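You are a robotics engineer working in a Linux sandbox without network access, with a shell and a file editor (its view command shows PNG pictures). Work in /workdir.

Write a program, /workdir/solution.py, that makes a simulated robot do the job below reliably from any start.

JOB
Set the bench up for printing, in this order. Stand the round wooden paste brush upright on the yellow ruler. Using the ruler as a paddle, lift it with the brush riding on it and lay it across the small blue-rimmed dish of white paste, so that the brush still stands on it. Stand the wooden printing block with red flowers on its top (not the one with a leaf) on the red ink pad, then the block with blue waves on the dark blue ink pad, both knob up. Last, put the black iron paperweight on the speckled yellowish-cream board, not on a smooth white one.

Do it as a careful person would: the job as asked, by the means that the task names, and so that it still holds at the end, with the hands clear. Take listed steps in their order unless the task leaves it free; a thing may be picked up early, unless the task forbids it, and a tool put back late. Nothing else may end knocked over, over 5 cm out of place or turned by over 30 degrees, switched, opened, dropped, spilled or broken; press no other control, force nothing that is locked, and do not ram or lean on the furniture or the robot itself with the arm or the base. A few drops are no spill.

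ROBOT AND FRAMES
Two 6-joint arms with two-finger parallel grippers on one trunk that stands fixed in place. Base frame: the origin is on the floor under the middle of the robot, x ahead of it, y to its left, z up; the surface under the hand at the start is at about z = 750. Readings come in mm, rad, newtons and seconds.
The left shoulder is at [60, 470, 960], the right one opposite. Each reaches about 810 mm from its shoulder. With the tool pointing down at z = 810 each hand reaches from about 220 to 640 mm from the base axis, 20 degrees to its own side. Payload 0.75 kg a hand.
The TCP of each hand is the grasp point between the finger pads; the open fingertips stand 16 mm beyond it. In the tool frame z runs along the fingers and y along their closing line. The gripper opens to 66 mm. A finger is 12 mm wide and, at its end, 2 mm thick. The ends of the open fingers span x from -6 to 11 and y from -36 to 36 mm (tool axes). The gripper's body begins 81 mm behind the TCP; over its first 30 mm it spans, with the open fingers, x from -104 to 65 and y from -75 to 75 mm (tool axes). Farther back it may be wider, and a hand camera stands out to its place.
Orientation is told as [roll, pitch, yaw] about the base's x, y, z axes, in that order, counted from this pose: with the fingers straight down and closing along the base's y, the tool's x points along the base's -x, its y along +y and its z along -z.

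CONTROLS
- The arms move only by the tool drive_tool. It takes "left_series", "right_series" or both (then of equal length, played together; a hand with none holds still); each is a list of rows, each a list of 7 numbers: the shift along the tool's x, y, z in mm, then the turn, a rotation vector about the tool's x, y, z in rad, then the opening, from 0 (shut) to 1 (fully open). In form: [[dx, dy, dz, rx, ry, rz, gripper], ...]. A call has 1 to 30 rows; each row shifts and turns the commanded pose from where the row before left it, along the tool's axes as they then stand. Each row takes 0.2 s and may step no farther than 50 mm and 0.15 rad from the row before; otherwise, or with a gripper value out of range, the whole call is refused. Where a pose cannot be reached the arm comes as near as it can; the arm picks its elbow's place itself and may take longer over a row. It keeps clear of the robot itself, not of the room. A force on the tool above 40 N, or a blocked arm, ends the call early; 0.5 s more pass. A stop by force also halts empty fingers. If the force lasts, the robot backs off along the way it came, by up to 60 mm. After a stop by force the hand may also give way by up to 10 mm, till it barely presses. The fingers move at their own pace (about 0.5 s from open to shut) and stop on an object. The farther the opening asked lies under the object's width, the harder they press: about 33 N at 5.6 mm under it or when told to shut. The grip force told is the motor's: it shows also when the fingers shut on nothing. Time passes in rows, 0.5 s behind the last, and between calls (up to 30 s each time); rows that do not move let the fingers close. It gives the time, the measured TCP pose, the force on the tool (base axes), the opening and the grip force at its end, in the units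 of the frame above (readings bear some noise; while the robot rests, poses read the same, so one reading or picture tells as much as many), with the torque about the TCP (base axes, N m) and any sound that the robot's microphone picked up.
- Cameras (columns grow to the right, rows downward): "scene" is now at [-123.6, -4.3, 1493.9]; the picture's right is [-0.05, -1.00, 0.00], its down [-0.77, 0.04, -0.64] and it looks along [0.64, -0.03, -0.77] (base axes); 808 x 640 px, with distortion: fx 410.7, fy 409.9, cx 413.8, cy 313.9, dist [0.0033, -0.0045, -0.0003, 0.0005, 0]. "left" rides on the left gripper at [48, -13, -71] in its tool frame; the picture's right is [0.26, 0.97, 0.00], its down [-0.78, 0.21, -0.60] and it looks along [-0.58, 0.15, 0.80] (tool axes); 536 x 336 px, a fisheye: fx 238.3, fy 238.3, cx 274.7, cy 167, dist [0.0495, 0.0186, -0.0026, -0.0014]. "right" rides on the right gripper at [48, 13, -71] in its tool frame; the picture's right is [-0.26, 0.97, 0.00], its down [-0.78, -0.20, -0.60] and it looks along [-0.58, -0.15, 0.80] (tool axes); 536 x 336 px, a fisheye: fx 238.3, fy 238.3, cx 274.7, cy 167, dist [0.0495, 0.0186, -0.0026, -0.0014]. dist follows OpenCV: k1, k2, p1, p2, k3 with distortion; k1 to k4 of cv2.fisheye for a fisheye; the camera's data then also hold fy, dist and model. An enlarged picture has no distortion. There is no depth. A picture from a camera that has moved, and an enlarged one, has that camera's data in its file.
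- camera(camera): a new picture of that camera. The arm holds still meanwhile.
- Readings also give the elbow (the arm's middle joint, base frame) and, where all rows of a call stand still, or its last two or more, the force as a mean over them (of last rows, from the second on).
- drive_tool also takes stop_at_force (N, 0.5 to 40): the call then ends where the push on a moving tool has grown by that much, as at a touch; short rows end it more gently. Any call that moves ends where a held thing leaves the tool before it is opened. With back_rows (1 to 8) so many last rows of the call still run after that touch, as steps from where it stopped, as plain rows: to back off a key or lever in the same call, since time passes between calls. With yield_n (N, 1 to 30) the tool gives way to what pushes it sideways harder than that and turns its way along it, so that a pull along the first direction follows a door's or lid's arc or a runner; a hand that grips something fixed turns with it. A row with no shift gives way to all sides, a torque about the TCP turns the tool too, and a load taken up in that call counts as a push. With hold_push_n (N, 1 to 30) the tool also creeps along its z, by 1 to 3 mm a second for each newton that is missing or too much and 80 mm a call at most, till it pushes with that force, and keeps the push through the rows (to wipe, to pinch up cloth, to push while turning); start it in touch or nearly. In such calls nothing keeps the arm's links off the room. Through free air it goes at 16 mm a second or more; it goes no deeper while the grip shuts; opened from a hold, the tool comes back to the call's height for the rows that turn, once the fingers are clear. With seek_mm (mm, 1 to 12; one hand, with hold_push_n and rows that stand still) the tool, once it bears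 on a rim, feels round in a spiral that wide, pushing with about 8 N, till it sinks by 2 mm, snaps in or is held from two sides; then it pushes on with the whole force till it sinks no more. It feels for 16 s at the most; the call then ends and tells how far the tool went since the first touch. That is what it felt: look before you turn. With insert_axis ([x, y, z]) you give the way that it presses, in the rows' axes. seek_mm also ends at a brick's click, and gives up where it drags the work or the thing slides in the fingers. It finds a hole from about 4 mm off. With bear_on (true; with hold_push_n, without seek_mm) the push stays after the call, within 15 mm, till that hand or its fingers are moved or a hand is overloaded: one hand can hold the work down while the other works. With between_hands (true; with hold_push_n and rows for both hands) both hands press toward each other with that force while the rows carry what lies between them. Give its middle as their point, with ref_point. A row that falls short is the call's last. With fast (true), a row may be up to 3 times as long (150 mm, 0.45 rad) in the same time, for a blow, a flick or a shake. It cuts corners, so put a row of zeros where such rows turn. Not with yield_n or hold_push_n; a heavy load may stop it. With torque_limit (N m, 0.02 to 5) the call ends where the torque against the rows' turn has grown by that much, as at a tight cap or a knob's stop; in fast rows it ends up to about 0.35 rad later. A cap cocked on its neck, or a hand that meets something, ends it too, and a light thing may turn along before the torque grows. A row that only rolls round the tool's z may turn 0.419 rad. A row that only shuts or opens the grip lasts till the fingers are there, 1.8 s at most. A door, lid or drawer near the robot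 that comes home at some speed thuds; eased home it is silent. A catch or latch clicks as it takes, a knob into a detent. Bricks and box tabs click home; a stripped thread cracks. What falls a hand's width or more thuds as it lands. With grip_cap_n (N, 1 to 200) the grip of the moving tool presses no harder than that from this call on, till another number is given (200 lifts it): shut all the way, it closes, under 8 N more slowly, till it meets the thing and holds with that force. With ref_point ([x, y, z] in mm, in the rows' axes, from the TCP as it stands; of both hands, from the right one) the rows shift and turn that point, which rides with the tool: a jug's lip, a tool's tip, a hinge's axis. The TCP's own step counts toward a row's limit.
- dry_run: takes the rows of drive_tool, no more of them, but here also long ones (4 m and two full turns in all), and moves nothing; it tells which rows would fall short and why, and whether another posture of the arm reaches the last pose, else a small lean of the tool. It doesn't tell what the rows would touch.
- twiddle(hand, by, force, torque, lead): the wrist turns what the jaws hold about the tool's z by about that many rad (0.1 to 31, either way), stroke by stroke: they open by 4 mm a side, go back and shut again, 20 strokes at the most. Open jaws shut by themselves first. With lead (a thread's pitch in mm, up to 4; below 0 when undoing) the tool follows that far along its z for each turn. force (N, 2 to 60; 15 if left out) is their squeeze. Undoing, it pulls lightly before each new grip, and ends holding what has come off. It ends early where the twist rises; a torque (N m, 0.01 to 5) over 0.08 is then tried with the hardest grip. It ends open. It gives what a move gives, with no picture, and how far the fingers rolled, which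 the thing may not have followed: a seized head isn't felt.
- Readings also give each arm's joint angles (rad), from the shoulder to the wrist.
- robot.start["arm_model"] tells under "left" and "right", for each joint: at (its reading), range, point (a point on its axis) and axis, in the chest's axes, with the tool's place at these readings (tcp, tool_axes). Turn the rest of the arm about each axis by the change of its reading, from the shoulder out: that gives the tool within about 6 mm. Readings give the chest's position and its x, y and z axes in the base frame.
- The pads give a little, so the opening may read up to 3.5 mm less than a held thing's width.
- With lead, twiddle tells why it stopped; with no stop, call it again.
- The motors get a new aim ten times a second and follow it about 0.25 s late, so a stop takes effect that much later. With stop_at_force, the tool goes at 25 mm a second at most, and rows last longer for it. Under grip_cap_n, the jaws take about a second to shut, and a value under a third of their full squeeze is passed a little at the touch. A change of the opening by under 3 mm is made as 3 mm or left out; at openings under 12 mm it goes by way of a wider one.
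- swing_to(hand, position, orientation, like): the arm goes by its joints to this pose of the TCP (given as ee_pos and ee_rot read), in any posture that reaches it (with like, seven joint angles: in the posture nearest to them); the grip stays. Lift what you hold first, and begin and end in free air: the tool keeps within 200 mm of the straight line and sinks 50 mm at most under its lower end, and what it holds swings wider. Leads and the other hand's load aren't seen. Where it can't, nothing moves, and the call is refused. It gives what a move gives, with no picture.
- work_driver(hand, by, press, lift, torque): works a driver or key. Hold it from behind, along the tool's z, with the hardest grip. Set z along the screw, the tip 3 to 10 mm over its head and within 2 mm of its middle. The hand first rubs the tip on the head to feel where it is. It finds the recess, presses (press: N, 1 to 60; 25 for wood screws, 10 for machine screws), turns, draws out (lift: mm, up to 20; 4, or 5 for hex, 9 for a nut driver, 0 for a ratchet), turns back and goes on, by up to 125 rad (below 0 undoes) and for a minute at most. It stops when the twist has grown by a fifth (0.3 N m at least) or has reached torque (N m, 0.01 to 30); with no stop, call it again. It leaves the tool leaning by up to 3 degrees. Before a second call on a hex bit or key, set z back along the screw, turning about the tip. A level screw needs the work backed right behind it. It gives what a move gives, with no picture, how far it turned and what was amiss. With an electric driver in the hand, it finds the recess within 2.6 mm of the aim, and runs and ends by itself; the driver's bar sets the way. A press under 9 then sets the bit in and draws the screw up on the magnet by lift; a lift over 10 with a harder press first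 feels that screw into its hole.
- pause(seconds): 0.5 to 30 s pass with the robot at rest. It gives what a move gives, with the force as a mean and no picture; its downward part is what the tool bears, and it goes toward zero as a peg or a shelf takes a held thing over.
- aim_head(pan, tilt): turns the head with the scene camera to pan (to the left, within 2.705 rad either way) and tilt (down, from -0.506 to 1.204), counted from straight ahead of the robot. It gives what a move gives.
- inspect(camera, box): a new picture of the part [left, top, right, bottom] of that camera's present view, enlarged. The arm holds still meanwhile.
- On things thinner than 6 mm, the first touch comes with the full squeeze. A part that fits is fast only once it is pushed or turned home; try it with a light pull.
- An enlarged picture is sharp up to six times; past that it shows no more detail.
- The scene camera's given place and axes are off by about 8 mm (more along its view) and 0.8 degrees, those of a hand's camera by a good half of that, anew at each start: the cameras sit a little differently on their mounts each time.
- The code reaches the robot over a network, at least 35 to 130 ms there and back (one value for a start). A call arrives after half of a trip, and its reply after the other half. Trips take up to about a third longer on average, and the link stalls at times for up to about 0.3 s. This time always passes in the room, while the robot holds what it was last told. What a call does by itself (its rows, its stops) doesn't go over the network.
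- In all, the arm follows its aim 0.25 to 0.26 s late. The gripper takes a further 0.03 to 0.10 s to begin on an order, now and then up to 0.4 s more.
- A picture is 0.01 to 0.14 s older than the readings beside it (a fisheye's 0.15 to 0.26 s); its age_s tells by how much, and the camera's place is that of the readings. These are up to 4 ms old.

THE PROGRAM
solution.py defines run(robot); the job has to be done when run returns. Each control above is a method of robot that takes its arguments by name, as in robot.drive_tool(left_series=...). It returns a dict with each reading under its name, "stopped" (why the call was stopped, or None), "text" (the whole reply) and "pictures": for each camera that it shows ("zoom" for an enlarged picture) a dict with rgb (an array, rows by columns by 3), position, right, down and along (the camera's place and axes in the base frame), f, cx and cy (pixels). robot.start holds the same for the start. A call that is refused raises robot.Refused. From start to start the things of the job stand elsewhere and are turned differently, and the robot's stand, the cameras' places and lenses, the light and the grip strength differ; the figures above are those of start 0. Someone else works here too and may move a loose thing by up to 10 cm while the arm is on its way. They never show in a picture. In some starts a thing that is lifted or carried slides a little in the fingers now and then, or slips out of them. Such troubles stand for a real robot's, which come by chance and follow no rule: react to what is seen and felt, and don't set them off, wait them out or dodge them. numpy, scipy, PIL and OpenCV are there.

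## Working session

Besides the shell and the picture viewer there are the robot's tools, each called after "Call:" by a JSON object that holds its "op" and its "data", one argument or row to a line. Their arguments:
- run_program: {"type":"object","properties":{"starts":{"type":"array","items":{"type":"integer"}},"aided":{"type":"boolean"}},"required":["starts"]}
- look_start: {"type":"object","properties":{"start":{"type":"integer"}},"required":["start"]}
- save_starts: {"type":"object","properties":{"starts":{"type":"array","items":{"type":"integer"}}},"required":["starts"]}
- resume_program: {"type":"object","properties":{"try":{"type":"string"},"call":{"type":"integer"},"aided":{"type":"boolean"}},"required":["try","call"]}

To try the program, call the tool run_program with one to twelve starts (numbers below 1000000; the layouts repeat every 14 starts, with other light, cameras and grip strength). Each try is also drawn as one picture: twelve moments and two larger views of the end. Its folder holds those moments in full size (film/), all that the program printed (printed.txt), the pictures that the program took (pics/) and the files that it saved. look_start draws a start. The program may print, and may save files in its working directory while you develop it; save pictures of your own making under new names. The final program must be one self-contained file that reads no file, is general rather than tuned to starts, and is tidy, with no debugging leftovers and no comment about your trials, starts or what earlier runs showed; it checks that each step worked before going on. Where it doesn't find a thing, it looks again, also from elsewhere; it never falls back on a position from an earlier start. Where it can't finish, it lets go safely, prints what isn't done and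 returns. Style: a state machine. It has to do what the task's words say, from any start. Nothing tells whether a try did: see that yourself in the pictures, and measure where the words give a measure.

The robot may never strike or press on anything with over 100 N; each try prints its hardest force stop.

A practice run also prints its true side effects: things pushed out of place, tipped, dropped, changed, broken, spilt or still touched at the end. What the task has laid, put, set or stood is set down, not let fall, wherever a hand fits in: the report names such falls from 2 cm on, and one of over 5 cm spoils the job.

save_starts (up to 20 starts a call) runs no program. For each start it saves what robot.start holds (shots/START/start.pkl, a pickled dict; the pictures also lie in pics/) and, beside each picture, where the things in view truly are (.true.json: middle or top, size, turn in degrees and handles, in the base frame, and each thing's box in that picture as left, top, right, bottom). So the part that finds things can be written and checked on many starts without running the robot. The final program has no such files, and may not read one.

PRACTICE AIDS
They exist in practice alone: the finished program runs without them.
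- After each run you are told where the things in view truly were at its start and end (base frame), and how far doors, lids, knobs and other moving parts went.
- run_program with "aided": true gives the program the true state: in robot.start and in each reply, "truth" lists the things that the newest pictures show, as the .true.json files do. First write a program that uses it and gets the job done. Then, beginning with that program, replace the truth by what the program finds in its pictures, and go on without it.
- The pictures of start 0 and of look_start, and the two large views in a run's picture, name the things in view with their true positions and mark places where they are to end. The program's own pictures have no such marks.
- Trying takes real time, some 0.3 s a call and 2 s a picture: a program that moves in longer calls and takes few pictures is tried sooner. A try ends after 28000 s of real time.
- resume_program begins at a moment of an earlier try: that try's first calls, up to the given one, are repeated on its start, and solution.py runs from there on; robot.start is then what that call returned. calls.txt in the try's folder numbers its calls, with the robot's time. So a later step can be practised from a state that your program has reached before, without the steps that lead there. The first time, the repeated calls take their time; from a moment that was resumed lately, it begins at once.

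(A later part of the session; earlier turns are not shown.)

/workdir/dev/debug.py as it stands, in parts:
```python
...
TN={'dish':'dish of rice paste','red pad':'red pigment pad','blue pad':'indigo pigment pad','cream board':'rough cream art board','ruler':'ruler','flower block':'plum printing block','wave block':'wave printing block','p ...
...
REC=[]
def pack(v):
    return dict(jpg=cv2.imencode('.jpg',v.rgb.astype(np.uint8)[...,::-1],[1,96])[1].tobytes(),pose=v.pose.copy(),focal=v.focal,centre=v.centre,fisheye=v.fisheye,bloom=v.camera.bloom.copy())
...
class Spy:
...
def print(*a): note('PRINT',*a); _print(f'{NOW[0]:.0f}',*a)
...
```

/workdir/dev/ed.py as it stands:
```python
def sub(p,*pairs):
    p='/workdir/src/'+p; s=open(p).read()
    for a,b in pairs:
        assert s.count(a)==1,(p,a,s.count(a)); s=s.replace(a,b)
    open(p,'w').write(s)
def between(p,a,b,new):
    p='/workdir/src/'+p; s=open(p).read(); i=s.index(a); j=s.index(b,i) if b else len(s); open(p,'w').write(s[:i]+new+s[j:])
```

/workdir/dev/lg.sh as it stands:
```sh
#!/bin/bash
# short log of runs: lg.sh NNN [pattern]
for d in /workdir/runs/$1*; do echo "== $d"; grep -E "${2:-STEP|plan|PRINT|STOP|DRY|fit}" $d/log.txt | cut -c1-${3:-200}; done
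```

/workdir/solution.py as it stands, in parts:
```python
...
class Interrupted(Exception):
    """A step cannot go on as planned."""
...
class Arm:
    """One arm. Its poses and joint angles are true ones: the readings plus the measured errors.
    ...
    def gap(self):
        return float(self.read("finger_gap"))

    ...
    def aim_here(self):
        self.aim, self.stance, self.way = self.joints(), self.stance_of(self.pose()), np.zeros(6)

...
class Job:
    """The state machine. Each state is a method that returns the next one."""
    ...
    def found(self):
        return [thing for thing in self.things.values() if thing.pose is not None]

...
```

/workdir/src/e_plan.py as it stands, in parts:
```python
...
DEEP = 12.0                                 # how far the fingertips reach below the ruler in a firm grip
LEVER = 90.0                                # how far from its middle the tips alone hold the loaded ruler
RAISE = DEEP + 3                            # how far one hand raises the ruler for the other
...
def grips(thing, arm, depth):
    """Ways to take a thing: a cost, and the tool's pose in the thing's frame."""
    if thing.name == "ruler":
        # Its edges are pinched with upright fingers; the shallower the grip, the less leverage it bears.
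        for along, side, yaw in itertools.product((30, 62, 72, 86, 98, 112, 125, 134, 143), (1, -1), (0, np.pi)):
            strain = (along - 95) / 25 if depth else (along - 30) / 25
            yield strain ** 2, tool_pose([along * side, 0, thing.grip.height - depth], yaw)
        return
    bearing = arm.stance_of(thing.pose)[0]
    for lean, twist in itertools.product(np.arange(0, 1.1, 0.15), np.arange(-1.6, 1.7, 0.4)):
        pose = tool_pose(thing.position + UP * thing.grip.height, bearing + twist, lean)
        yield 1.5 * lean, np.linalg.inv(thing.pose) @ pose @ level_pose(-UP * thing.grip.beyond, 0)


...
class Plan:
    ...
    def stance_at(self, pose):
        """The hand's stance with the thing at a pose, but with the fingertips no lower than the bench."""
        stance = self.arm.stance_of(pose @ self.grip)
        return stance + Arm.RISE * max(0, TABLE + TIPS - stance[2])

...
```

```bash
cd /workdir; dev/lg.sh 017 "plan.*ruler|short|track" 170 | grep -v "^$" | awk '/==/{n=0} {n++; if(n<12) print}' | cut -c1-170
```

```text
== /workdir/runs/017_start101
 119.3   plan 19.7 ruler l lean0.00 tw-0.6,-0.6 s493,426 h20 n2 d62 STOP[290.  50.] 90
 190.4     track 0.71 z749.9 pitch-0.1 roll0.1 grip[62.2  0.5 18.5] n[40, 59] true (752.0, 0)
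 193.3     track 0.51 z753.5 pitch-0.2 roll0.4 grip[60.6  0.1 36.9] n[40, 13] true (751.0, 0)
 209.0   plan 20.9 ruler l lean0.00 tw-0.6,-0.6 s485,417 h20 n2 d72 STOP[290.  50.] 90
 249.2     track 0.77 z749.7 pitch-0.4 roll-0.0 grip[72.4  0.5 18.2] n[38, 64] true (752.0, 0)
 252.1     track 0.72 z770.7 pitch0.1 roll0.1 grip[72.7  0.5 17.8] n[44, 59] true (772.0, 0)
 255.6     track 0.68 z768.4 pitch-0.6 roll-0.2 grip[73.5  0.5 18.6] n[53, 56] true (771.0, 0)
 261.8     track 0.71 z766.7 pitch0.5 roll0.3 grip[73.2  0.5 17.7] n[53, 56] true (767.0, 1)
 288.2   plan 11.1 ruler l lean0.00 tw2.5,2.2 s366,440 h42 n2 d134 + ruler r lean0.00 tw0.5,0.5 s502,502 d-72
 358.0   plan 11.1 ruler l lean0.00 tw2.5,2.2 s366,440 h42 n2 d134 + ruler r lean0.00 tw0.5,0.5 s502,502 d-72
== /workdir/runs/017_start113
 118.8   plan 34.3 ruler l lean0.00 tw2.6,-1.8 s390,543 h111 n2 d143 + ruler r lean0.00 tw0.6,0.6 s503,503 d-62
 118.8   plan 27.1 ruler l lean0.00 tw-0.5,-0.8 s488,511 h44 n2 d30 STOP[310.   0.] 75
 204.0     track 0.71 z749.7 pitch-0.0 roll-0.1 grip[29.7  0.8 17.4] n[55, 27] true (752.0, 0)
 207.6     track 0.72 z794.4 pitch0.1 roll0.1 grip[29.3  0.8 17.8] n[56, 31] true (797.0, 0)
 211.5     track 0.64 z796.0 pitch0.7 roll0.2 grip[29.4  0.8 16.6] n[51, 23] true (797.0, 0)
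 217.6     track 0.69 z764.8 pitch-0.8 roll0.0 grip[29.7  0.7 16.5] n[54, 23] true (766.0, 1)
 244.9   plan 20.4 ruler r lean0.00 tw0.3,-0.7 s402,518 h44 n3 d-134 + ruler l lean0.00 tw2.3,2.3 s475,475 d86
 317.3   plan 20.4 ruler r lean0.00 tw0.3,-0.7 s402,518 h44 n3 d-134 + ruler l lean0.00 tw2.3,2.3 s475,475 d86
 362.8     track 0.35 z764.0 pitch-0.6 roll-0.0 grip[85.8 -1.  15.8] n[25, 30, 26] true (765.0, 0)
 362.8     short 1.77
== /workdir/runs/017_start114
 121.0   plan 37.8 ruler r lean0.00 tw0.0,0.5 s512,505 h20 n4 d30 STOP[290. -50.] 90
 197.2     track 0.55 z750.3 pitch0.1 roll0.1 grip[28.8 -0.  17.7] n[35, 43] true (752.0, 0)
 200.2     track 0.54 z767.5 pitch0.1 roll0.0 grip[28.8 -0.  17.3] n[39, 42] true (768.0, 0)
 202.9     track 0.59 z765.5 pitch-0.2 roll0.0 grip[28.9 -0.  17.6] n[44, 43] true (767.0, 0)
 205.4     track 0.6 z771.9 pitch-0.1 roll0.0 grip[29.  -0.  17.8] n[47, 43] true (773.0, 0)
 210.0     track 0.67 z771.1 pitch0.1 roll0.0 grip[29.2 -0.  17.6] n[52, 29] true (772.0, 0)
 216.7     track 0.65 z765.4 pitch0.1 roll-0.4 grip[28.8 -0.1 17.3] n[51, 28] true (766.0, 0)
 244.2   plan 33.5 ruler r lean0.00 tw0.7,-0.6 s367,534 h63 n2 d-134 + ruler l lean0.00 tw2.7,2.7 s493,493 d86
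 317.6   plan 33.5 ruler r lean0.00 tw0.7,-0.6 s367,534 h63 n2 d-134 + ruler l lean0.00 tw2.7,2.7 s493,493 d86
 362.8     track 0.37 z762.8 pitch-0.4 roll0.1 grip[84.6 -0.8 17.8] n[29, 27, 20] true (764.0, 0)
== /workdir/runs/017_start116
 124.1   plan 26.5 ruler r lean0.00 tw1.2,-0.4 s363,451 h44 n3 d-143 + ruler l lean0.00 tw2.9,2.9 s576,576 d86
 124.1   plan 24.3 ruler r lean0.00 tw0.8,0.5 s456,505 h20 n2 d30 STOP[290. -50.] 90
 207.1     track 0.67 z750.8 pitch0.0 roll0.1 grip[27.9 -0.1 16.2] n[52, 36] true (752.0, 0)
 211.5     track 0.68 z772.1 pitch-0.2 roll-0.1 grip[28.4 -0.1 16.9] n[53, 35] true (773.0, 1)
 215.4     track 0.68 z772.0 pitch-0.3 roll-0.2 grip[28.3 -0.1 16.3] n[54, 40] true (773.0, 1)
 223.3     track 0.69 z765.8 pitch-0.1 roll0.0 grip[28.4 -0.1 16. ] n[54, 40] true (766.0, 0)
 252.9   plan 18.4 ruler l lean0.00 tw2.6,2.6 s440,531 h47 n3 d143 + ruler r lean0.00 tw0.6,0.6 s427,427 d-62
 334.1   plan 18.4 ruler l lean0.00 tw2.6,2.6 s451,531 h47 n3 d143 + ruler r lean0.00 tw0.6,0.6 s417,417 d-62
 380.5     track 0.27 z762.5 pitch-0.3 roll0.2 grip[-63.6   0.1  17. ] n[21, 10, 22] true (764.0, 0)
 380.5     short 2.85
== /workdir/runs/017_start117
 120.3   plan 52.8 ruler l lean0.00 tw2.6,2.8 s552,559 h47 n3 d143 + ruler r lean0.00 tw0.7,0.7 s344,344 d-72
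 120.3   plan 30.1 ruler r lean0.00 tw0.6,0.5 s425,461 h20 n2 d30 STOP[ 290. -100.] 90
 199.3     track 0.68 z750.4 pitch0.2 roll-0.1 grip[31.6 -0.2 17.6] n[53, 40] true (752.0, 0)
 203.4     track 0.71 z771.3 pitch-0.4 roll0.2 grip[31.3 -0.2 17.3] n[55, 39] true (772.0, 0)
 207.7     track 0.69 z771.3 pitch0.4 roll0.0 grip[31.6 -0.1 18.2] n[54, 35] true (773.0, 0)
 212.1     track 0.69 z766.1 pitch-0.3 roll0.2 grip[30.8 -0.3 16.1] n[54, 37] true (766.0, 0)
 238.7   plan 22.3 ruler r lean0.00 tw0.8,-0.6 s330,488 h45 n3 d-134 + ruler l lean0.00 tw2.7,2.7 s538,538 d86
 316.2   plan 21.6 ruler r lean0.00 tw0.8,-0.6 s324,481 h45 n3 d-143 + ruler l lean0.00 tw2.7,2.7 s538,538 d86
 367.0     track 0.45 z762.7 pitch-0.6 roll-0.2 grip[84.9 -0.3 19.6] n[36, 34, 25] true (765.0, 0)
 367.0     short 3.93
== /workdir/runs/017_start118
 121.2   plan 28.8 ruler r lean0.00 tw0.7,-0.2 s371,485 h62 n2 d-134 + ruler l lean0.00 tw2.6,2.6 s518,518 d86
 212.6   plan 35.4 ruler r lean0.00 tw-2.4,2.7 s371,493 h96 n3 d-134 + ruler l lean0.00 tw-0.6,-0.6 s530,530 d72
 262.8     track 0.38 z763.1 pitch0.5 roll-0.1 grip[71.5  0.1 17.8] n[30, 14, 20] true (765.0, 0)
 262.8     short -0.7
 279.4     track 0.68 z765.0 pitch-0.1 roll-0.1 grip[-134.8   -0.1    2.4] n[53, 12] true (765.0, 0)
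 285.1     track 0.62 z846.8 pitch-0.0 roll-0.2 grip[-133.9   -0.2    2.2] n[48, 11] true (846.0, 1)
 292.4     track 0.68 z847.3 pitch-0.7 roll-0.1 grip[-134.    -0.2    2.8] n[53, 8] true (849.0, 1)
 322.5     track 0.29 z848.2 pitch-0.6 roll0.2 grip[-133.4   -0.     2. ] n[23, 8] true (849.0, 1)
 330.6     track 0.4 z787.9 pitch0.1 roll-0.4 grip[-134.1    0.1    1.4] n[31, 6] true (787.0, 0)
== /workdir/runs/017_start120
 120.9   plan 25.7 ruler r lean0.00 tw0.6,-0.7 s300,452 h45 n3 d-134 + ruler l lean0.00 tw2.5,2.5 s552,552 d86
 242.6   plan 25.7 ruler r lean0.00 tw0.6,-0.7 s300,452 h45 n3 d-134 + ruler l lean0.00 tw2.5,2.5 s552,552 d86
 295.5     track 0.42 z763.2 pitch-0.3 roll-0.1 grip[83.9 -0.4 17.2] n[30, 34, 27] true (764.0, 0)
 295.5     short 3.1
 299.3     track 0.38 z767.1 pitch-0.7 roll0.2 grip[83.6 -0.5 17.5] n[30, 33, 28] true (769.0, 1)
 299.3     short 0.06
 316.3     track 0.69 z766.4 pitch0.0 roll0.3 grip[-136.9    0.     2.5] n[54, 30] true (766.0, 1)
 319.6     track 0.69 z795.7 pitch-0.9 roll0.4 grip[-136.9   -0.1    2.7] n[54, 29] true (797.0, 1)
 327.5     track 0.36 z797.5 pitch-0.0 roll-0.1 grip[-136.4   -0.1    1.9] n[28, 22] true (797.0, 0)
 331.3     track 0.33 z794.1 pitch-0.1 roll0.1 grip[-136.9    0.2    2.8] n[26, 21] true (794.0, 1)
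== /workdir/runs/017_start121
 124.6   plan 36.2 ruler r lean0.00 tw-2.3,2.2 s381,511 h111 n2 d-143 + ruler l lean0.00 tw-0.3,-0.3 s480,480 d62
 124.6   plan 24.8 ruler r lean0.00 tw0.6,0.5 s466,453 h20 n2 d-30 STOP[290. -50.] 90
 209.6     track 0.65 z750.2 pitch-0.1 roll-0.0 grip[-30.5  -0.3  16.9] n[51, 31] true (752.0, 0)
 212.9     track 0.58 z768.9 pitch-0.6 roll0.3 grip[-30.4  -0.1  17.8] n[45, 26] true (771.0, 0)
 216.2     track 0.55 z771.8 pitch0.5 roll0.2 grip[-30.6  -0.3  16.7] n[43, 29] true (773.0, 0)
 220.0     track 0.54 z765.7 pitch0.2 roll-0.2 grip[-30.3  -0.4  16. ] n[42, 28] true (766.0, 0)
 248.8   plan 18.7 ruler r lean0.00 tw0.7,-0.6 s367,491 h43 n2 d-134 + ruler l lean0.00 tw2.6,2.6 s492,492 d86
 335.9   plan 18.7 ruler r lean0.00 tw0.7,-0.6 s366,491 h43 n2 d-134 + ruler l lean0.00 tw2.6,2.6 s493,493 d86
 385.9     track 0.28 z764.3 pitch0.2 roll-0.1 grip[87.  -0.9 17.1] n[21, 24, 21] true (765.0, 0)
 385.9     short 2.3
== /workdir/runs/017_start125
 117.2   plan 21.3 ruler l lean0.00 tw-0.8,-0.5 s497,468 h39 n4 d62 STOP[290.   0.] 90
 197.7     track 0.68 z750.3 pitch-0.2 roll-0.1 grip[60.1  0.1 17.5] n[26, 56] true (752.0, 0)
 200.5     track 0.69 z766.7 pitch0.2 roll-0.1 grip[60.2  0.  17.7] n[32, 56] true (768.0, 1)
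 203.1     track 0.72 z766.2 pitch0.6 roll-0.2 grip[60.3 -0.  17.8] n[43, 60] true (767.0, 1)
 205.6     track 0.62 z787.5 pitch0.2 roll-0.1 grip[59.6 -0.1 19. ] n[49, 55] true (790.0, 0)
 209.6     track 0.68 z789.5 pitch0.0 roll-0.3 grip[60.1  0.  18.4] n[53, 56] true (791.0, 0)
 212.5     track 0.76 z766.7 pitch0.3 roll-0.6 grip[60.1 -0.  17.6] n[53, 59] true (767.0, 0)
 239.2   plan 11.9 ruler l lean0.00 tw2.5,1.9 s408,446 h46 n3 d134 + ruler r lean0.00 tw0.5,0.5 s458,458 d-72
 320.3   plan 11.9 ruler l lean0.00 tw2.5,1.9 s408,446 h46 n3 d134 + ruler r lean0.00 tw0.5,0.5 s458,458 d-72
 370.1     track 0.27 z761.8 pitch-0.1 roll0.2 grip[-70.4   0.1  17.9] n[23, 16, 17] true (764.0, 0)
```

```bash
cd /workdir/dev; cat > tmp.py <<'EOF'
from ed import *
sub('e_plan.py',('(30, 62, 72, 86, 98, 112, 125, 134, 143)','(30, 62, 72, 84, 90, 105, 125, 134, 143)'),('LEVER = 90.0 ','LEVER = 92.0 '))
EOF
python tmp.py
cat > inject.py <<'EOF'

# ---- fault injection (practice only): let the load go somewhere on its way
_drive=Arm.drive; _run=run; INJ={}
def drive(arm,commands):
    job=INJ['job']; plan=job.plan
    if plan and job.load and arm is plan.arm and not plan.heir and INJ['state'] in('carry','set_down') and len(commands)>3:
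        key=plan.thing.name+('+' if len(job.load)>1 else '')
        if DROPS.get(key,0)>0:
            if INJ.get('plan') is not plan:
                pts=[plan.stance_at(p) for p in plan.route]; L=sum(np.linalg.norm((a-b)*[450,1,1,330,330]) for a,b in zip(pts,pts[1:]))
                INJ['plan']=plan; INJ['left']=INJ['rng'].uniform(*WHEN)*(L/14+16)
            if INJ['left']<len(commands):
                k=max(1,int(INJ['left'])); DROPS[key]-=1
                _drive(arm,commands[:k]); arm.gap_asked=arm.gap()+4.5
                _drive(arm,(commands[k:k+3] or commands[-1:])); _drive(arm,[arm.command]*5); arm.gap_asked=0; _drive(arm,[arm.command]*3); arm.aim_here()
                INJ['dropped']=True; raise Interrupted('INJECTED drop of '+key)
            INJ['left']-=len(commands)
    _drive(arm,commands)
Arm.drive=drive
_note=note
def note(*a):
    if a[0]=='state': INJ['state']=a[1]
    _note(*a)
    if a==('state','choose') and INJ.pop('dropped',0):
        job=INJ['job']; print('after drop',{k[:9]:(t['centre'],t['tilt']) for k,t in TRUTH.items() if k in('ruler','round paste brush') or k==TN[job.plan.thing.name]},'found',len(job.found()))
        REC.append(dict(t=NOW[0],tag='drop',views=[pack(v) for v in job.tiles],labels=[cv2.imencode('.png',v.labels)[1].tobytes() for v in job.tiles],truth=dict(TRUTH),poses={t.name:t.pose for t in job.found()}))
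        if STOP_AFTER and not any(DROPS.values()): raise SystemExit
def run(robot):
    spy=Spy(robot); INJ['job']=spy.job=Job(spy); INJ['rng']=np.random.default_rng(int(abs(robot.start['left_ee_pos'][0]*10)))
    try: spy.job.run()
    except SystemExit: pass
    finally:
        open('log.txt','w').write('\n'.join(LOG)+'\n')
        if REC: pickle.dump(REC,open('rec.pkl','wb'))
EOF
cat > buildi.sh <<'EOF'
#!/bin/bash
# build with fault injection; $1 = python lines that set DROPS, WHEN, STOP_AFTER
cd /workdir; (cat src/*.py dev/debug.py dev/inject.py; echo "$1") > solution.py; python -m py_compile solution.py && wc -l solution.py
EOF
chmod +x buildi.sh; ./buildi.sh "DROPS={'ruler+':3};WHEN=(.1,.95);STOP_AFTER=True"
```

```text
1548 solution.py
```

Call:
{"op": "run_program", "data": {
  "starts": [126,129,133,134,136,137,138],
  "aided": true
}}

```text
start 126: the program ran to its end; ended at 478 s after 356 calls; force stops 0; side effects: none; picture: runs/018_start126/film.png
truly, at the start (base frame, mm): round paste brush middle [416.0, 229.0, 797.0], turned 147.0 degrees; ruler middle [320.0, -50.0, 751.0], turned -90.0 degrees; dish of rice paste middle [406.0, -27.0, 761.0], turned 89.0 degrees; plum printing block middle [275.0, -265.0, 786.0], turned 169.0 degrees; red pigment pad middle [536.0, -335.0, 759.0], turned 156.0 degrees; wave printing block middle [435.0, -198.0, 786.0], turned -100.0 degrees; indigo pigment pad middle [540.0, -160.0, 759.0], turned -90.0 degrees; iron paperweight middle [291.0, 166.0, 770.0], turned -134.0 degrees; rough cream art board middle [575.0, 253.0, 751.0], turned 90.0 degrees; kitchen scale tare button middle [624.0, -175.0, 769.0], slid to -0.0 (shut 0.0, open 2.0); sponge middle [550.0, 115.0, 766.0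]; kitchen scale middle [710.0, -120.0, 759.0], turned -90.0 degrees
truly, at the end (base frame, mm): round paste brush middle [408.0, -26.0, 822.0], turned 135.0 degrees; ruler middle [408.0, -26.0, 773.0], turned -105.0 degrees; dish of rice paste middle [406.0, -27.0, 761.0], turned 89.0 degrees; plum printing block middle [536.0, -336.0, 804.0], turned 156.0 degrees; red pigment pad middle [536.0, -335.0, 759.0], turned 156.0 degrees; wave printing block middle [542.0, -164.0, 804.0], turned -93.0 degrees; indigo pigment pad middle [540.0, -160.0, 759.0], turned -90.0 degrees; iron paperweight middle [578.0, 252.0, 772.0], turned -119.0 degrees; rough cream art board middle [575.0, 253.0, 751.0], turned 90.0 degrees; pink cards in an open sleeve middle [320.0, -600.0, 751.0], turned -90.0 degrees; blue wave gift box lid middle [540.0, -590.0, 779.0], turned -88.0 degrees; blue wave gift box middle [540.0, -590.0, 770.0], turned -88.0 degrees; blank art board middle [560.0, 560.0, 751.0], turned -87.0 degrees; wave paper offcut middle [540.0, 675.0, 750.0], turned -6.0 degrees; blank art board middle [560.0, 410.0, 751.0], turned -92.0 degrees; cream pulp coaster middle [540.0, 770.0, 751.0], turned -85.0 degrees
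truly, parts that move: kitchen scale tare button slides from 0 (shut) to 2 (open) mm: -0 at the start, -0 to -0 on the way, -0 at the end; middle bench drawer slides from 0 (shut) to 360 (open) mm: 0 at the start, 0 to 0 on the way, 0 at the end; right bench drawer slides from 0 (shut) to 360 (open) mm: 0 at the start, 0 to 0 on the way, 0 at the end; sealer arm turns from -28 (shut) to 0 (open) degrees: -28 at the start, -28 to -28 on the way, -28 at the end; sealer timer dial turns from -60 (shut) to 60 (open) degrees: -60 at the start, -60 to -60 on the way, -60 at the end
478 The bench is set up.

start 129: the program ran to its end; ended at 469 s after 397 calls; force stops 0; side effects: none; picture: runs/018_start129/film.png
truly, at the start (base frame, mm): round paste brush middle [363.0, 190.0, 797.0], turned 7.0 degrees; ruler middle [258.0, -38.0, 751.0], turned 80.0 degrees; dish of rice paste middle [388.0, 55.0, 761.0], turned -162.0 degrees; plum printing block middle [346.0, -323.0, 786.0], turned 46.0 degrees; red pigment pad middle [511.0, -266.0, 759.0], turned -6.0 degrees; wave printing block middle [351.0, -192.0, 786.0], turned 68.0 degrees; indigo pigment pad middle [540.0, -110.0, 759.0], turned -90.0 degrees; iron paperweight middle [411.0, 302.0, 770.0], turned 155.0 degrees; rough cream art board middle [555.0, 310.0, 751.0], turned -88.0 degrees; kitchen scale tare button middle [624.0, -125.0, 769.0], slid to -0.0 (shut 0.0, open 2.0); sponge middle [550.0, 165.0, 766.0]; kitchen scale middle [710.0, -70.0, 759.0], turned -90.0 degrees; blue wave gift box lid middle [540.0, -540.0, 779.0], turned -88.0 degrees; pink cards in an open sleeve middle [320.0, -550.0, 751.0], turned -90.0 degrees
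truly, at the end (base frame, mm): round paste brush middle [389.0, 68.0, 822.0], turned -1.0 degrees; ruler middle [388.0, 54.0, 773.0], turned 75.0 degrees; dish of rice paste middle [388.0, 54.0, 761.0], turned -162.0 degrees; plum printing block middle [346.0, -323.0, 786.0], turned 46.0 degrees; red pigment pad middle [511.0, -266.0, 759.0], turned -6.0 degrees; wave printing block middle [351.0, -192.0, 786.0], turned 68.0 degrees; indigo pigment pad middle [540.0, -110.0, 759.0], turned -90.0 degrees; iron paperweight middle [411.0, 302.0, 770.0], turned 155.0 degrees; rough cream art board middle [555.0, 310.0, 751.0], turned -88.0 degrees; pink cards in an open sleeve middle [320.0, -550.0, 751.0], turned -90.0 degrees; blue wave gift box lid middle [540.0, -540.0, 779.0], turned -88.0 degrees; blue wave gift box middle [540.0, -540.0, 770.0], turned -88.0 degrees; blank art board middle [560.0, 610.0, 751.0], turned -87.0 degrees; blank art board middle [560.0, 460.0, 751.0], turned -92.0 degrees; wave paper offcut middle [540.0, 725.0, 750.0], turned -6.0 degrees; cream pulp coaster middle [540.0, 820.0, 751.0], turned -85.0 degrees
truly, parts that move: kitchen scale tare button slides from 0 (shut) to 2 (open) mm: -0 at the start, -0 to -0 on the way, -0 at the end; middle bench drawer slides from 0 (shut) to 360 (open) mm: 0 at the start, 0 to 0 on the way, 0 at the end; right bench drawer slides from 0 (shut) to 360 (open) mm: 0 at the start, 0 to 0 on the way, 0 at the end; sealer arm turns from -28 (shut) to 0 (open) degrees: -28 at the start, -28 to -28 on the way, -28 at the end; sealer timer dial turns from -60 (shut) to 60 (open) degrees: -60 at the start, -60 to -60 on the way, -60 at the end
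376 In state set_down: INJECTED drop of ruler+
404 In state set_down: INJECTED drop of ruler+
432 In state set_down: INJECTED drop of ruler+
468 after drop {'round pas': ([389.0, 68.0, 822.0], 0), 'ruler': ([388.0, 54.0, 773.0], 0)} found 9

start 133: the program ran to its end; ended at 412 s after 269 calls; force stops 0; side effects: none; picture: runs/018_start133/film.png
truly, at the start (base frame, mm): round paste brush middle [371.0, 170.0, 797.0], turned 108.0 degrees; ruler middle [292.0, -13.0, 751.0], turned 91.0 degrees; dish of rice paste middle [409.0, -29.0, 761.0], turned -75.0 degrees; plum printing block middle [273.0, -386.0, 786.0], turned 51.0 degrees; red pigment pad middle [517.0, -318.0, 759.0], turned 12.0 degrees; wave printing block middle [402.0, -161.0, 786.0], turned -98.0 degrees; indigo pigment pad middle [540.0, -160.0, 759.0], turned -90.0 degrees; iron paperweight middle [391.0, 278.0, 770.0], turned 41.0 degrees; rough cream art board middle [525.0, 240.0, 751.0], turned -80.0 degrees; sponge middle [550.0, 115.0, 766.0]; rinsing bowl middle [730.0, 130.0, 784.0], turned -90.0 degrees; blank art board middle [560.0, 410.0, 751.0], turned -92.0 degrees; kitchen scale tare button middle [624.0, -175.0, 769.0], slid to -0.0 (shut 0.0, open 2.0)
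truly, at the end (base frame, mm): round paste brush middle [398.0, -40.0, 822.0], turned 52.0 degrees; ruler middle [402.0, -45.0, 773.0], turned 32.0 degrees; dish of rice paste middle [409.0, -29.0, 761.0], turned -75.0 degrees; plum printing block middle [273.0, -386.0, 786.0], turned 51.0 degrees; red pigment pad middle [517.0, -318.0, 759.0], turned 12.0 degrees; wave printing block middle [402.0, -161.0, 786.0], turned -98.0 degrees; indigo pigment pad middle [540.0, -160.0, 759.0], turned -90.0 degrees; iron paperweight middle [391.0, 278.0, 770.0], turned 41.0 degrees; rough cream art board middle [525.0, 240.0, 751.0], turned -80.0 degrees; pink cards in an open sleeve middle [320.0, -600.0, 751.0], turned -90.0 degrees; blue wave gift box lid middle [540.0, -590.0, 779.0], turned -88.0 degrees; blue wave gift box middle [540.0, -590.0, 770.0], turned -88.0 degrees; blank art board middle [560.0, 560.0, 751.0], turned -87.0 degrees; wave paper offcut middle [540.0, 675.0, 750.0], turned -6.0 degrees; blank art board middle [560.0, 410.0, 751.0], turned -92.0 degrees; cream pulp coaster middle [540.0, 770.0, 751.0], turned -85.0 degrees
truly, parts that move: kitchen scale tare button slides from 0 (shut) to 2 (open) mm: -0 at the start, -0 to -0 on the way, -0 at the end; middle bench drawer slides from 0 (shut) to 360 (open) mm: 0 at the start, 0 to 0 on the way, 0 at the end; right bench drawer slides from 0 (shut) to 360 (open) mm: 0 at the start, 0 to 0 on the way, 0 at the end; sealer arm turns from -28 (shut) to 0 (open) degrees: -28 at the start, -28 to -28 on the way, -28 at the end; sealer timer dial turns from -60 (shut) to 60 (open) degrees: -60 at the start, -60 to -60 on the way, -60 at the end
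297 In state carry: INJECTED drop of ruler+
298 In state redirect: the hand does not hold the ruler
311 after drop {'round pas': ([402.0, -46.0, 822.0], 0), 'ruler': ([398.0, -49.0, 773.0], 0)} found 9
347 In state carry: INJECTED drop of ruler+
348 In state redirect: the hand does not hold the ruler
366 after drop {'round pas': ([401.0, -42.0, 822.0], 0), 'ruler': ([399.0, -49.0, 773.0], 0)} found 9
397 In state carry: INJECTED drop of ruler+
399 In state redirect: the hand does not hold the ruler
411 after drop {'round pas': ([398.0, -40.0, 822.0], 0), 'ruler': ([402.0, -45.0, 773.0], 0)} found 9

start 134: the program ran to its end; ended at 425 s after 272 calls; force stops 0; side effects: paste brush tipped; picture: runs/018_start134/film.png
truly, at the start (base frame, mm): round paste brush middle [415.0, 174.0, 797.0], turned -150.0 degrees; ruler middle [283.0, -113.0, 751.0], turned 81.0 degrees; dish of rice paste middle [448.0, -63.0, 761.0], turned -131.0 degrees; plum printing block middle [268.0, -373.0, 786.0], turned 145.0 degrees; red pigment pad middle [413.0, -357.0, 759.0], turned -160.0 degrees; wave printing block middle [423.0, -237.0, 786.0], turned -92.0 degrees; indigo pigment pad middle [540.0, -210.0, 759.0], turned -90.0 degrees; iron paperweight middle [309.0, 103.0, 770.0], turned -93.0 degrees; rough cream art board middle [555.0, 210.0, 751.0], turned -88.0 degrees; sponge middle [550.0, 65.0, 766.0]; kitchen scale tare button middle [624.0, -225.0, 769.0], slid to -0.0 (shut 0.0, open 2.0)
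truly, at the end (base frame, mm): round paste brush middle [338.0, -49.0, 775.0], turned -8.0 degrees; ruler middle [423.0, -67.0, 778.0], turned 14.0 degrees; dish of rice paste middle [448.0, -63.0, 761.0], turned -131.0 degrees; plum printing block middle [268.0, -373.0, 786.0], turned 145.0 degrees; red pigment pad middle [413.0, -357.0, 759.0], turned -160.0 degrees; wave printing block middle [423.0, -237.0, 786.0], turned -92.0 degrees; indigo pigment pad middle [540.0, -210.0, 759.0], turned -90.0 degrees; iron paperweight middle [309.0, 103.0, 770.0], turned -93.0 degrees; rough cream art board middle [555.0, 210.0, 751.0], turned -88.0 degrees; pink cards in an open sleeve middle [320.0, -650.0, 751.0], turned -90.0 degrees; blue wave gift box lid middle [540.0, -640.0, 779.0], turned -88.0 degrees; blue wave gift box middle [540.0, -640.0, 770.0], turned -88.0 degrees; wave paper offcut middle [540.0, 625.0, 750.0], turned -6.0 degrees; blank art board middle [560.0, 510.0, 751.0], turned -87.0 degrees; cream pulp coaster middle [540.0, 720.0, 751.0], turned -85.0 degrees; blank art board middle [560.0, 360.0, 751.0], turned -92.0 degrees
truly, parts that move: kitchen scale tare button slides from 0 (shut) to 2 (open) mm: -0 at the start, -0 to -0 on the way, -0 at the end; right bench drawer slides from 0 (shut) to 360 (open) mm: 0 at the start, 0 to 0 on the way, 0 at the end; middle bench drawer slides from 0 (shut) to 360 (open) mm: 0 at the start, 0 to 0 on the way, 0 at the end; sealer arm turns from -28 (shut) to 0 (open) degrees: -28 at the start, -28 to -28 on the way, -28 at the end; sealer timer dial turns from -60 (shut) to 60 (open) degrees: -60 at the start, -60 to -60 on the way, -60 at the end
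299 In state carry: INJECTED drop of ruler+
301 In state redirect: the hand does not hold the ruler
313 after drop {'round pas': ([338.0, -49.0, 775.0], 85), 'ruler': ([423.0, -67.0, 778.0], 10)} found 8
424 Not done: the brush on the ruler; the flower block on the red pad; the wave block on the blue pad; the paperweight on the cream board.

start 136: the program ran to its end; ended at 412 s after 347 calls; force stops 0; side effects: none; picture: runs/018_start136/film.png
truly, at the start (base frame, mm): round paste brush middle [391.0, 90.0, 797.0], turned 130.0 degrees; ruler middle [320.0, -50.0, 751.0], turned -90.0 degrees; dish of rice paste middle [424.0, -24.0, 761.0], turned 40.0 degrees; plum printing block middle [339.0, -333.0, 786.0], turned 35.0 degrees; red pigment pad middle [494.0, -385.0, 759.0], turned -12.0 degrees; wave printing block middle [388.0, -197.0, 786.0], turned 108.0 degrees; indigo pigment pad middle [521.0, -246.0, 759.0], turned 81.0 degrees; iron paperweight middle [242.0, 181.0, 770.0], turned -178.0 degrees; rough cream art board middle [501.0, 269.0, 751.0], turned -4.0 degrees; kitchen scale tare button middle [624.0, -175.0, 769.0], slid to -0.0 (shut 0.0, open 2.0); blue wave gift box lid middle [540.0, -590.0, 779.0], turned -88.0 degrees; blue wave gift box middle [540.0, -590.0, 770.0], turned -88.0 degrees; pink cards in an open sleeve middle [320.0, -600.0, 751.0], turned -90.0 degrees; sponge middle [550.0, 115.0, 766.0]; sealer arm middle [800.0, -477.0, 894.0], turned to -28.0 degrees (shut -28.0, open 0.0); kitchen scale middle [710.0, -120.0, 759.0], turned -90.0 degrees
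truly, at the end (base frame, mm): round paste brush middle [433.0, -13.0, 822.0], turned 148.0 degrees; ruler middle [426.0, -25.0, 773.0], turned -75.0 degrees; dish of rice paste middle [424.0, -24.0, 761.0], turned 40.0 degrees; plum printing block middle [339.0, -333.0, 786.0], turned 35.0 degrees; red pigment pad middle [494.0, -385.0, 759.0], turned -12.0 degrees; wave printing block middle [388.0, -197.0, 786.0], turned 108.0 degrees; indigo pigment pad middle [521.0, -246.0, 759.0], turned 81.0 degrees; iron paperweight middle [242.0, 181.0, 770.0], turned -178.0 degrees; rough cream art board middle [501.0, 269.0, 751.0], turned -4.0 degrees; pink cards in an open sleeve middle [320.0, -600.0, 751.0], turned -90.0 degrees; blue wave gift box lid middle [540.0, -590.0, 779.0], turned -88.0 degrees; blue wave gift box middle [540.0, -590.0, 770.0], turned -88.0 degrees; blank art board middle [560.0, 560.0, 751.0], turned -87.0 degrees; wave paper offcut middle [540.0, 675.0, 750.0], turned -6.0 degrees; blank art board middle [560.0, 410.0, 751.0], turned -92.0 degrees; cream pulp coaster middle [540.0, 770.0, 751.0], turned -85.0 degrees
truly, parts that move: kitchen scale tare button slides from 0 (shut) to 2 (open) mm: -0 at the start, -0 to -0 on the way, -0 at the end; sealer arm turns from -28 (shut) to 0 (open) degrees: -28 at the start, -28 to -28 on the way, -28 at the end; right bench drawer slides from 0 (shut) to 360 (open) mm: 0 at the start, 0 to 0 on the way, 0 at the end; middle bench drawer slides from 0 (shut) to 360 (open) mm: 0 at the start, 0 to 0 on the way, 0 at the end; sealer timer dial turns from -60 (shut) to 60 (open) degrees: -60 at the start, -60 to -60 on the way, -60 at the end
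314 In state set_down: INJECTED drop of ruler+
344 In state set_down: INJECTED drop of ruler+
374 In state set_down: INJECTED drop of ruler+
412 after drop {'round pas': ([433.0, -13.0, 822.0], 0), 'ruler': ([426.0, -25.0, 773.0], 0)} found 9

start 137: the program ran to its end; ended at 565 s after 391 calls; force stops 0; side effects: paste brush tipped; paste brush is still touched; paste brush was dropped, not set down; picture: runs/018_start137/film.png
truly, at the start (base frame, mm): round paste brush middle [375.0, 196.0, 797.0], turned 57.0 degrees; ruler middle [328.0, -79.0, 751.0], turned 94.0 degrees; dish of rice paste middle [468.0, -49.0, 761.0], turned -177.0 degrees; plum printing block middle [277.0, -387.0, 786.0], turned 57.0 degrees; red pigment pad middle [533.0, -409.0, 759.0], turned -87.0 degrees; wave printing block middle [377.0, -332.0, 786.0], turned 170.0 degrees; indigo pigment pad middle [540.0, -210.0, 759.0], turned -90.0 degrees; iron paperweight middle [285.0, 184.0, 770.0], turned 90.0 degrees; rough cream art board middle [508.0, 205.0, 751.0], turned 100.0 degrees; sponge middle [550.0, 65.0, 766.0]; kitchen scale tare button middle [624.0, -225.0, 769.0], slid to -0.0 (shut 0.0, open 2.0); blank art board middle [560.0, 360.0, 751.0], turned -92.0 degrees; rinsing bowl middle [730.0, 80.0, 784.0], turned -90.0 degrees
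truly, at the end (base frame, mm): round paste brush middle [192.0, -143.0, 768.0], turned -168.0 degrees; ruler middle [379.0, -111.0, 751.0], turned 75.0 degrees; dish of rice paste middle [468.0, -49.0, 761.0], turned -177.0 degrees; plum printing block middle [277.0, -387.0, 786.0], turned 57.0 degrees; red pigment pad middle [533.0, -409.0, 759.0], turned -87.0 degrees; wave printing block middle [377.0, -332.0, 786.0], turned 170.0 degrees; indigo pigment pad middle [540.0, -210.0, 759.0], turned -90.0 degrees; iron paperweight middle [285.0, 184.0, 770.0], turned 90.0 degrees; rough cream art board middle [508.0, 205.0, 751.0], turned 100.0 degrees; pink cards in an open sleeve middle [320.0, -650.0, 751.0], turned -90.0 degrees; blue wave gift box lid middle [540.0, -640.0, 779.0], turned -88.0 degrees; wave paper offcut middle [540.0, 625.0, 750.0], turned -6.0 degrees; blue wave gift box middle [540.0, -640.0, 770.0], turned -88.0 degrees; blank art board middle [560.0, 510.0, 751.0], turned -87.0 degrees; cream pulp coaster middle [540.0, 720.0, 751.0], turned -85.0 degrees; blank art board middle [560.0, 360.0, 751.0], turned -92.0 degrees
truly, parts that move: kitchen scale tare button slides from 0 (shut) to 2 (open) mm: -0 at the start, -0 to -0 on the way, -0 at the end; middle bench drawer slides from 0 (shut) to 360 (open) mm: 0 at the start, 0 to 0 on the way, 0 at the end; right bench drawer slides from 0 (shut) to 360 (open) mm: 0 at the start, 0 to 0 on the way, 0 at the end; sealer arm turns from -28 (shut) to 0 (open) degrees: -28 at the start, -28 to -28 on the way, -28 at the end; sealer timer dial turns from -60 (shut) to 60 (open) degrees: -60 at the start, -60 to -60 on the way, -60 at the end
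268 In state hand_over: the ruler does not rise between the other hand's fingers
357 In state hand_over: the ruler does not rise between the other hand's fingers
469 In state carry: INJECTED drop of ruler+
470 In state redirect: the hand does not hold the ruler
483 after drop {'round pas': ([377.0, -156.0, 813.0], 6), 'ruler': ([393.0, -131.0, 767.0], 6)} found 9
534 In state carry: INJECTED drop of ruler+
552 In state carry: INJECTED drop of ruler+
553 In state redirect: the hand does not hold the ruler
564 after drop {'round pas': ([192.0, -143.0, 768.0], 95), 'ruler': ([379.0, -111.0, 751.0], 0)} found 8

start 138: the program ran to its end; ended at 677 s after 552 calls; force stops 0; side effects: none; picture: runs/018_start138/film.png
truly, at the start (base frame, mm): round paste brush middle [428.0, 83.0, 797.0], turned -140.0 degrees; ruler middle [272.0, -119.0, 751.0], turned 89.0 degrees; dish of rice paste middle [445.0, -38.0, 761.0], turned -91.0 degrees; plum printing block middle [338.0, -416.0, 786.0], turned -126.0 degrees; red pigment pad middle [473.0, -357.0, 759.0], turned 8.0 degrees; wave printing block middle [338.0, -273.0, 786.0], turned -93.0 degrees; indigo pigment pad middle [540.0, -160.0, 759.0], turned -90.0 degrees; iron paperweight middle [337.0, 303.0, 770.0], turned -56.0 degrees; rough cream art board middle [561.0, 237.0, 751.0], turned 85.0 degrees; sponge middle [550.0, 115.0, 766.0]; kitchen scale tare button middle [624.0, -175.0, 769.0], slid to -0.0 (shut 0.0, open 2.0); pink cards in an open sleeve middle [320.0, -600.0, 751.0], turned -90.0 degrees; blue wave gift box lid middle [540.0, -590.0, 779.0], turned -88.0 degrees; kitchen scale middle [710.0, -120.0, 759.0], turned -90.0 degrees; blue wave gift box middle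 [540.0, -590.0, 770.0], turned -88.0 degrees
truly, at the end (base frame, mm): round paste brush middle [452.0, -34.0, 822.0], turned 170.0 degrees; ruler middle [451.0, -34.0, 773.0], turned 83.0 degrees; dish of rice paste middle [445.0, -38.0, 761.0], turned -91.0 degrees; plum printing block middle [471.0, -356.0, 804.0], turned -82.0 degrees; red pigment pad middle [473.0, -357.0, 759.0], turned 8.0 degrees; wave printing block middle [541.0, -159.0, 804.0], turned -89.0 degrees; indigo pigment pad middle [540.0, -160.0, 759.0], turned -90.0 degrees; iron paperweight middle [564.0, 238.0, 772.0], turned -76.0 degrees; rough cream art board middle [561.0, 237.0, 751.0], turned 85.0 degrees; pink cards in an open sleeve middle [320.0, -600.0, 751.0], turned -90.0 degrees; blue wave gift box lid middle [540.0, -590.0, 779.0], turned -88.0 degrees; blue wave gift box middle [540.0, -590.0, 770.0], turned -88.0 degrees; blank art board middle [560.0, 560.0, 751.0], turned -87.0 degrees; wave paper offcut middle [540.0, 675.0, 750.0], turned -6.0 degrees; blank art board middle [560.0, 410.0, 751.0], turned -92.0 degrees; cream pulp coaster middle [540.0, 770.0, 751.0], turned -85.0 degrees
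truly, parts that move: kitchen scale tare button slides from 0 (shut) to 2 (open) mm: -0 at the start, -0 to -0 on the way, -0 at the end; right bench drawer slides from 0 (shut) to 360 (open) mm: 0 at the start, 0 to 0 on the way, 0 at the end; sealer arm turns from -28 (shut) to 0 (open) degrees: -28 at the start, -28 to -28 on the way, -28 at the end; water mister trigger turns from 0 (shut) to 20 (open) degrees: -0 at the start, -0 to -0 on the way, -0 at the end
288 In state carry: INJECTED drop of ruler+
290 In state redirect: the hand does not hold the ruler
302 after drop {'round pas': ([332.0, -23.0, 800.0], 0), 'ruler': ([344.0, -44.0, 751.0], 0)} found 9
452 In state set_down: INJECTED drop of ruler+
487 after drop {'round pas': ([452.0, -34.0, 822.0], 0), 'ruler': ([451.0, -34.0, 773.0], 0)} found 9
499 In state approach: the flower block is not where it was
676 The bench is set up.
```

```bash
cd /workdir; grep -vE "      s |      e |locate" runs/018_start137/log.txt | awk '$1>215 && $1<555' | cut -c1-170 | grep -v "state"
```

```text
 217.5 STEP the ruler on the dish
 217.5   plan 18.4 ruler r lean0.00 tw0.9,-0.7 s375,475 h45 n3 d-134 + ruler l lean0.00 tw2.7,2.7 s524,524 d90
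 249.0     probe [ 0.06  0.61 -0.11] 29 miss [0.05 0.14 0.01] F [-8.6 15.   2.7] ([328.0, -79.0, 751.0], 0)
 255.0     touch 6.8 -0.4
 256.0     touch 3.2 -2.0
 257.1     touch 2.0 -1.2
 258.1     touch 0.0 -1.2
 259.0     touch 0.0 0.8
 260.0     touch 0.0 2.8
 261.0     touch 0.0 4.8
 264.4     gap 33.2 23.8
 266.8     gap 33.0 23.6
 268.1     track 0.45 z759.2 pitch-3.2 roll0.0 grip[93.3 -0.9 16.9] n[35, 31, 21] true (761.0, 3)
 268.1     short 12.12
 281.1     touch 11.1 -3.9
 282.1     touch 9.3 -3.8
 283.1     touch 8.0 -3.0
 284.1     touch 5.8 -3.2
 285.1     touch 3.1 -4.0
 286.1     touch 0.7 -4.4
 287.1     touch -0.8 -3.9
 288.1     touch -0.8 -1.9
 289.1     touch -0.8 0.1
 290.1     touch -0.9 2.1
 291.1     touch -0.9 4.1
 293.2     probe [-0.07  0.02  0.19] 5 miss [0.01 0.52 0.18] F [ 4.4 -7.2 -3.3] ([326.0, -80.0, 752.0], 0)
 306.2 STEP the ruler on the dish
 306.2   plan 18.4 ruler r lean0.00 tw0.9,-0.7 s373,475 h45 n3 d-134 + ruler l lean0.00 tw2.7,2.7 s524,524 d90
 333.3     probe [-0.06  0.56 -0.15] 31 miss [-0.15  0.62 -0.55] F [ 1.4 -2.6  5.5] ([326.0, -80.0, 751.0], 0)
 343.6     touch 5.2 -0.0
 344.6     touch 5.1 1.9
 345.6     touch 3.2 2.0
 346.6     touch 0.8 1.6
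 347.6     touch 0.1 2.9
 348.6     touch 0.1 4.9
 352.0     gap 33.0 24.8
 355.6     gap 33.0 23.7
 357.0     track 0.46 z759.6 pitch-3.6 roll0.1 grip[91.3 -0.9 17.2] n[36, 33, 23] true (761.0, 4)
 357.0     short 13.54
 370.1     touch 14.0 -1.8
 371.1     touch 10.0 -3.8
 372.1     touch 8.5 -3.3
 373.1     touch 7.1 -2.7
 374.1     touch 4.5 -3.3
 375.1     touch 3.2 -2.6
 376.1     touch 1.4 -2.4
 377.0     touch -0.3 -2.1
 378.0     touch -0.9 -0.7
 379.0     touch -0.9 1.3
 380.0     touch -0.9 3.3
 381.0     touch -0.9 5.3
 383.1     probe [-0.68 -0.12 -0.45] 6 miss [0.1  0.32 0.18] F [ 2.8 -5.8 -2.5] ([326.0, -81.0, 752.0], 0)
 396.1 STEP the ruler on the dish
 396.1   plan 21.8 ruler r lean0.00 tw0.9,-0.7 s366,468 h45 n3 d-143 + ruler l lean0.00 tw2.7,2.7 s530,530 d84
 420.9     probe [ 0.23  0.58 -0.16] 29 miss [-0.52  0.93 -0.14] F [ 1.5 -2.1  4.9] ([326.0, -81.0, 751.0], 0)
 427.1     touch 4.2 -1.5
 428.3     touch 2.8 -1.0
 429.3     touch 0.3 -1.4
 430.3     touch 0.1 0.3
 431.2     touch 0.0 2.2
 432.3     touch 0.0 4.2
 435.7     gap 33.0 23.6
 439.3     gap 33.0 23.4
 440.7     track 0.49 z763.9 pitch0.1 roll-0.1 grip[85.4 -0.8 16.4] n[38, 32, 27] true (765.0, 0)
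 440.7     short -0.57
 454.8     gap 31.0 23.6
 456.1     track 0.77 z761.2 pitch-1.1 roll-0.2 grip[-142.4   -0.2    3.5] n[60, 25] true (763.0, 1)
 459.0     gap 31.0 24.1
 460.3     track 0.77 z796.8 pitch-0.3 roll-0.4 grip[-142.4   -0.4    3.7] n[60, 23] true (799.0, 0)
 470.3     gap 0.0 17.8
 482.8 PRINT after drop {'round pas': ([377.0, -156.0, 813.0], 6), 'ruler': ([393.0, -131.0, 767.0], 6)} found 9
 482.8 STEP the brush on the ruler
 482.8   plan 43.2 ruler r lean0.00 tw0.2,1.2 s404,471 h42 n2 d-72 STOP[330. -50.] 120
 511.1     probe [ 1.01 -1.21 -0.59] 40 miss [-0.19  0.7   0.23] F [2.8 1.8 5.5] ([393.0, -131.0, 767.0], 6)
 515.7     touch 8.1 1.7
 516.7     touch 8.0 3.6
 517.7     touch 7.9 5.5
 518.8     touch 7.9 7.5
 522.2     gap 34.0 24.2
 522.2     gap 34.0 24.2
 523.5     track 0.49 z764.9 pitch4.7 roll-0.5 grip[-67.1  -0.2  15.6] n[55, 17] true (767.0, 6)
 525.7     gap 33.2 23.8
 527.0     track 0.73 z791.1 pitch-1.7 roll0.1 grip[-66.8  -0.3  15.2] n[57, 22] true (792.0, 2)
 534.9     gap 36.5 22.8
 536.3     track 0.12 z789.3 pitch2.0 roll0.2 grip[-63.8  -0.1  22.6] n[16, 1] true (768.0, 9)
 540.2   plan 21.4 ruler r lean-0.05 tw0.5,0.7 s444,358 h150 n2 d-64 STOP[ 290. -150.] 90
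 540.2     gap 36.5 23.1
 545.6     track 0.06 z789.6 pitch2.5 roll0.2 grip[-60.5  -1.7  22.9] n[12, 0] true (768.0, 9)
 553.4     gap 0.0 16.2
```

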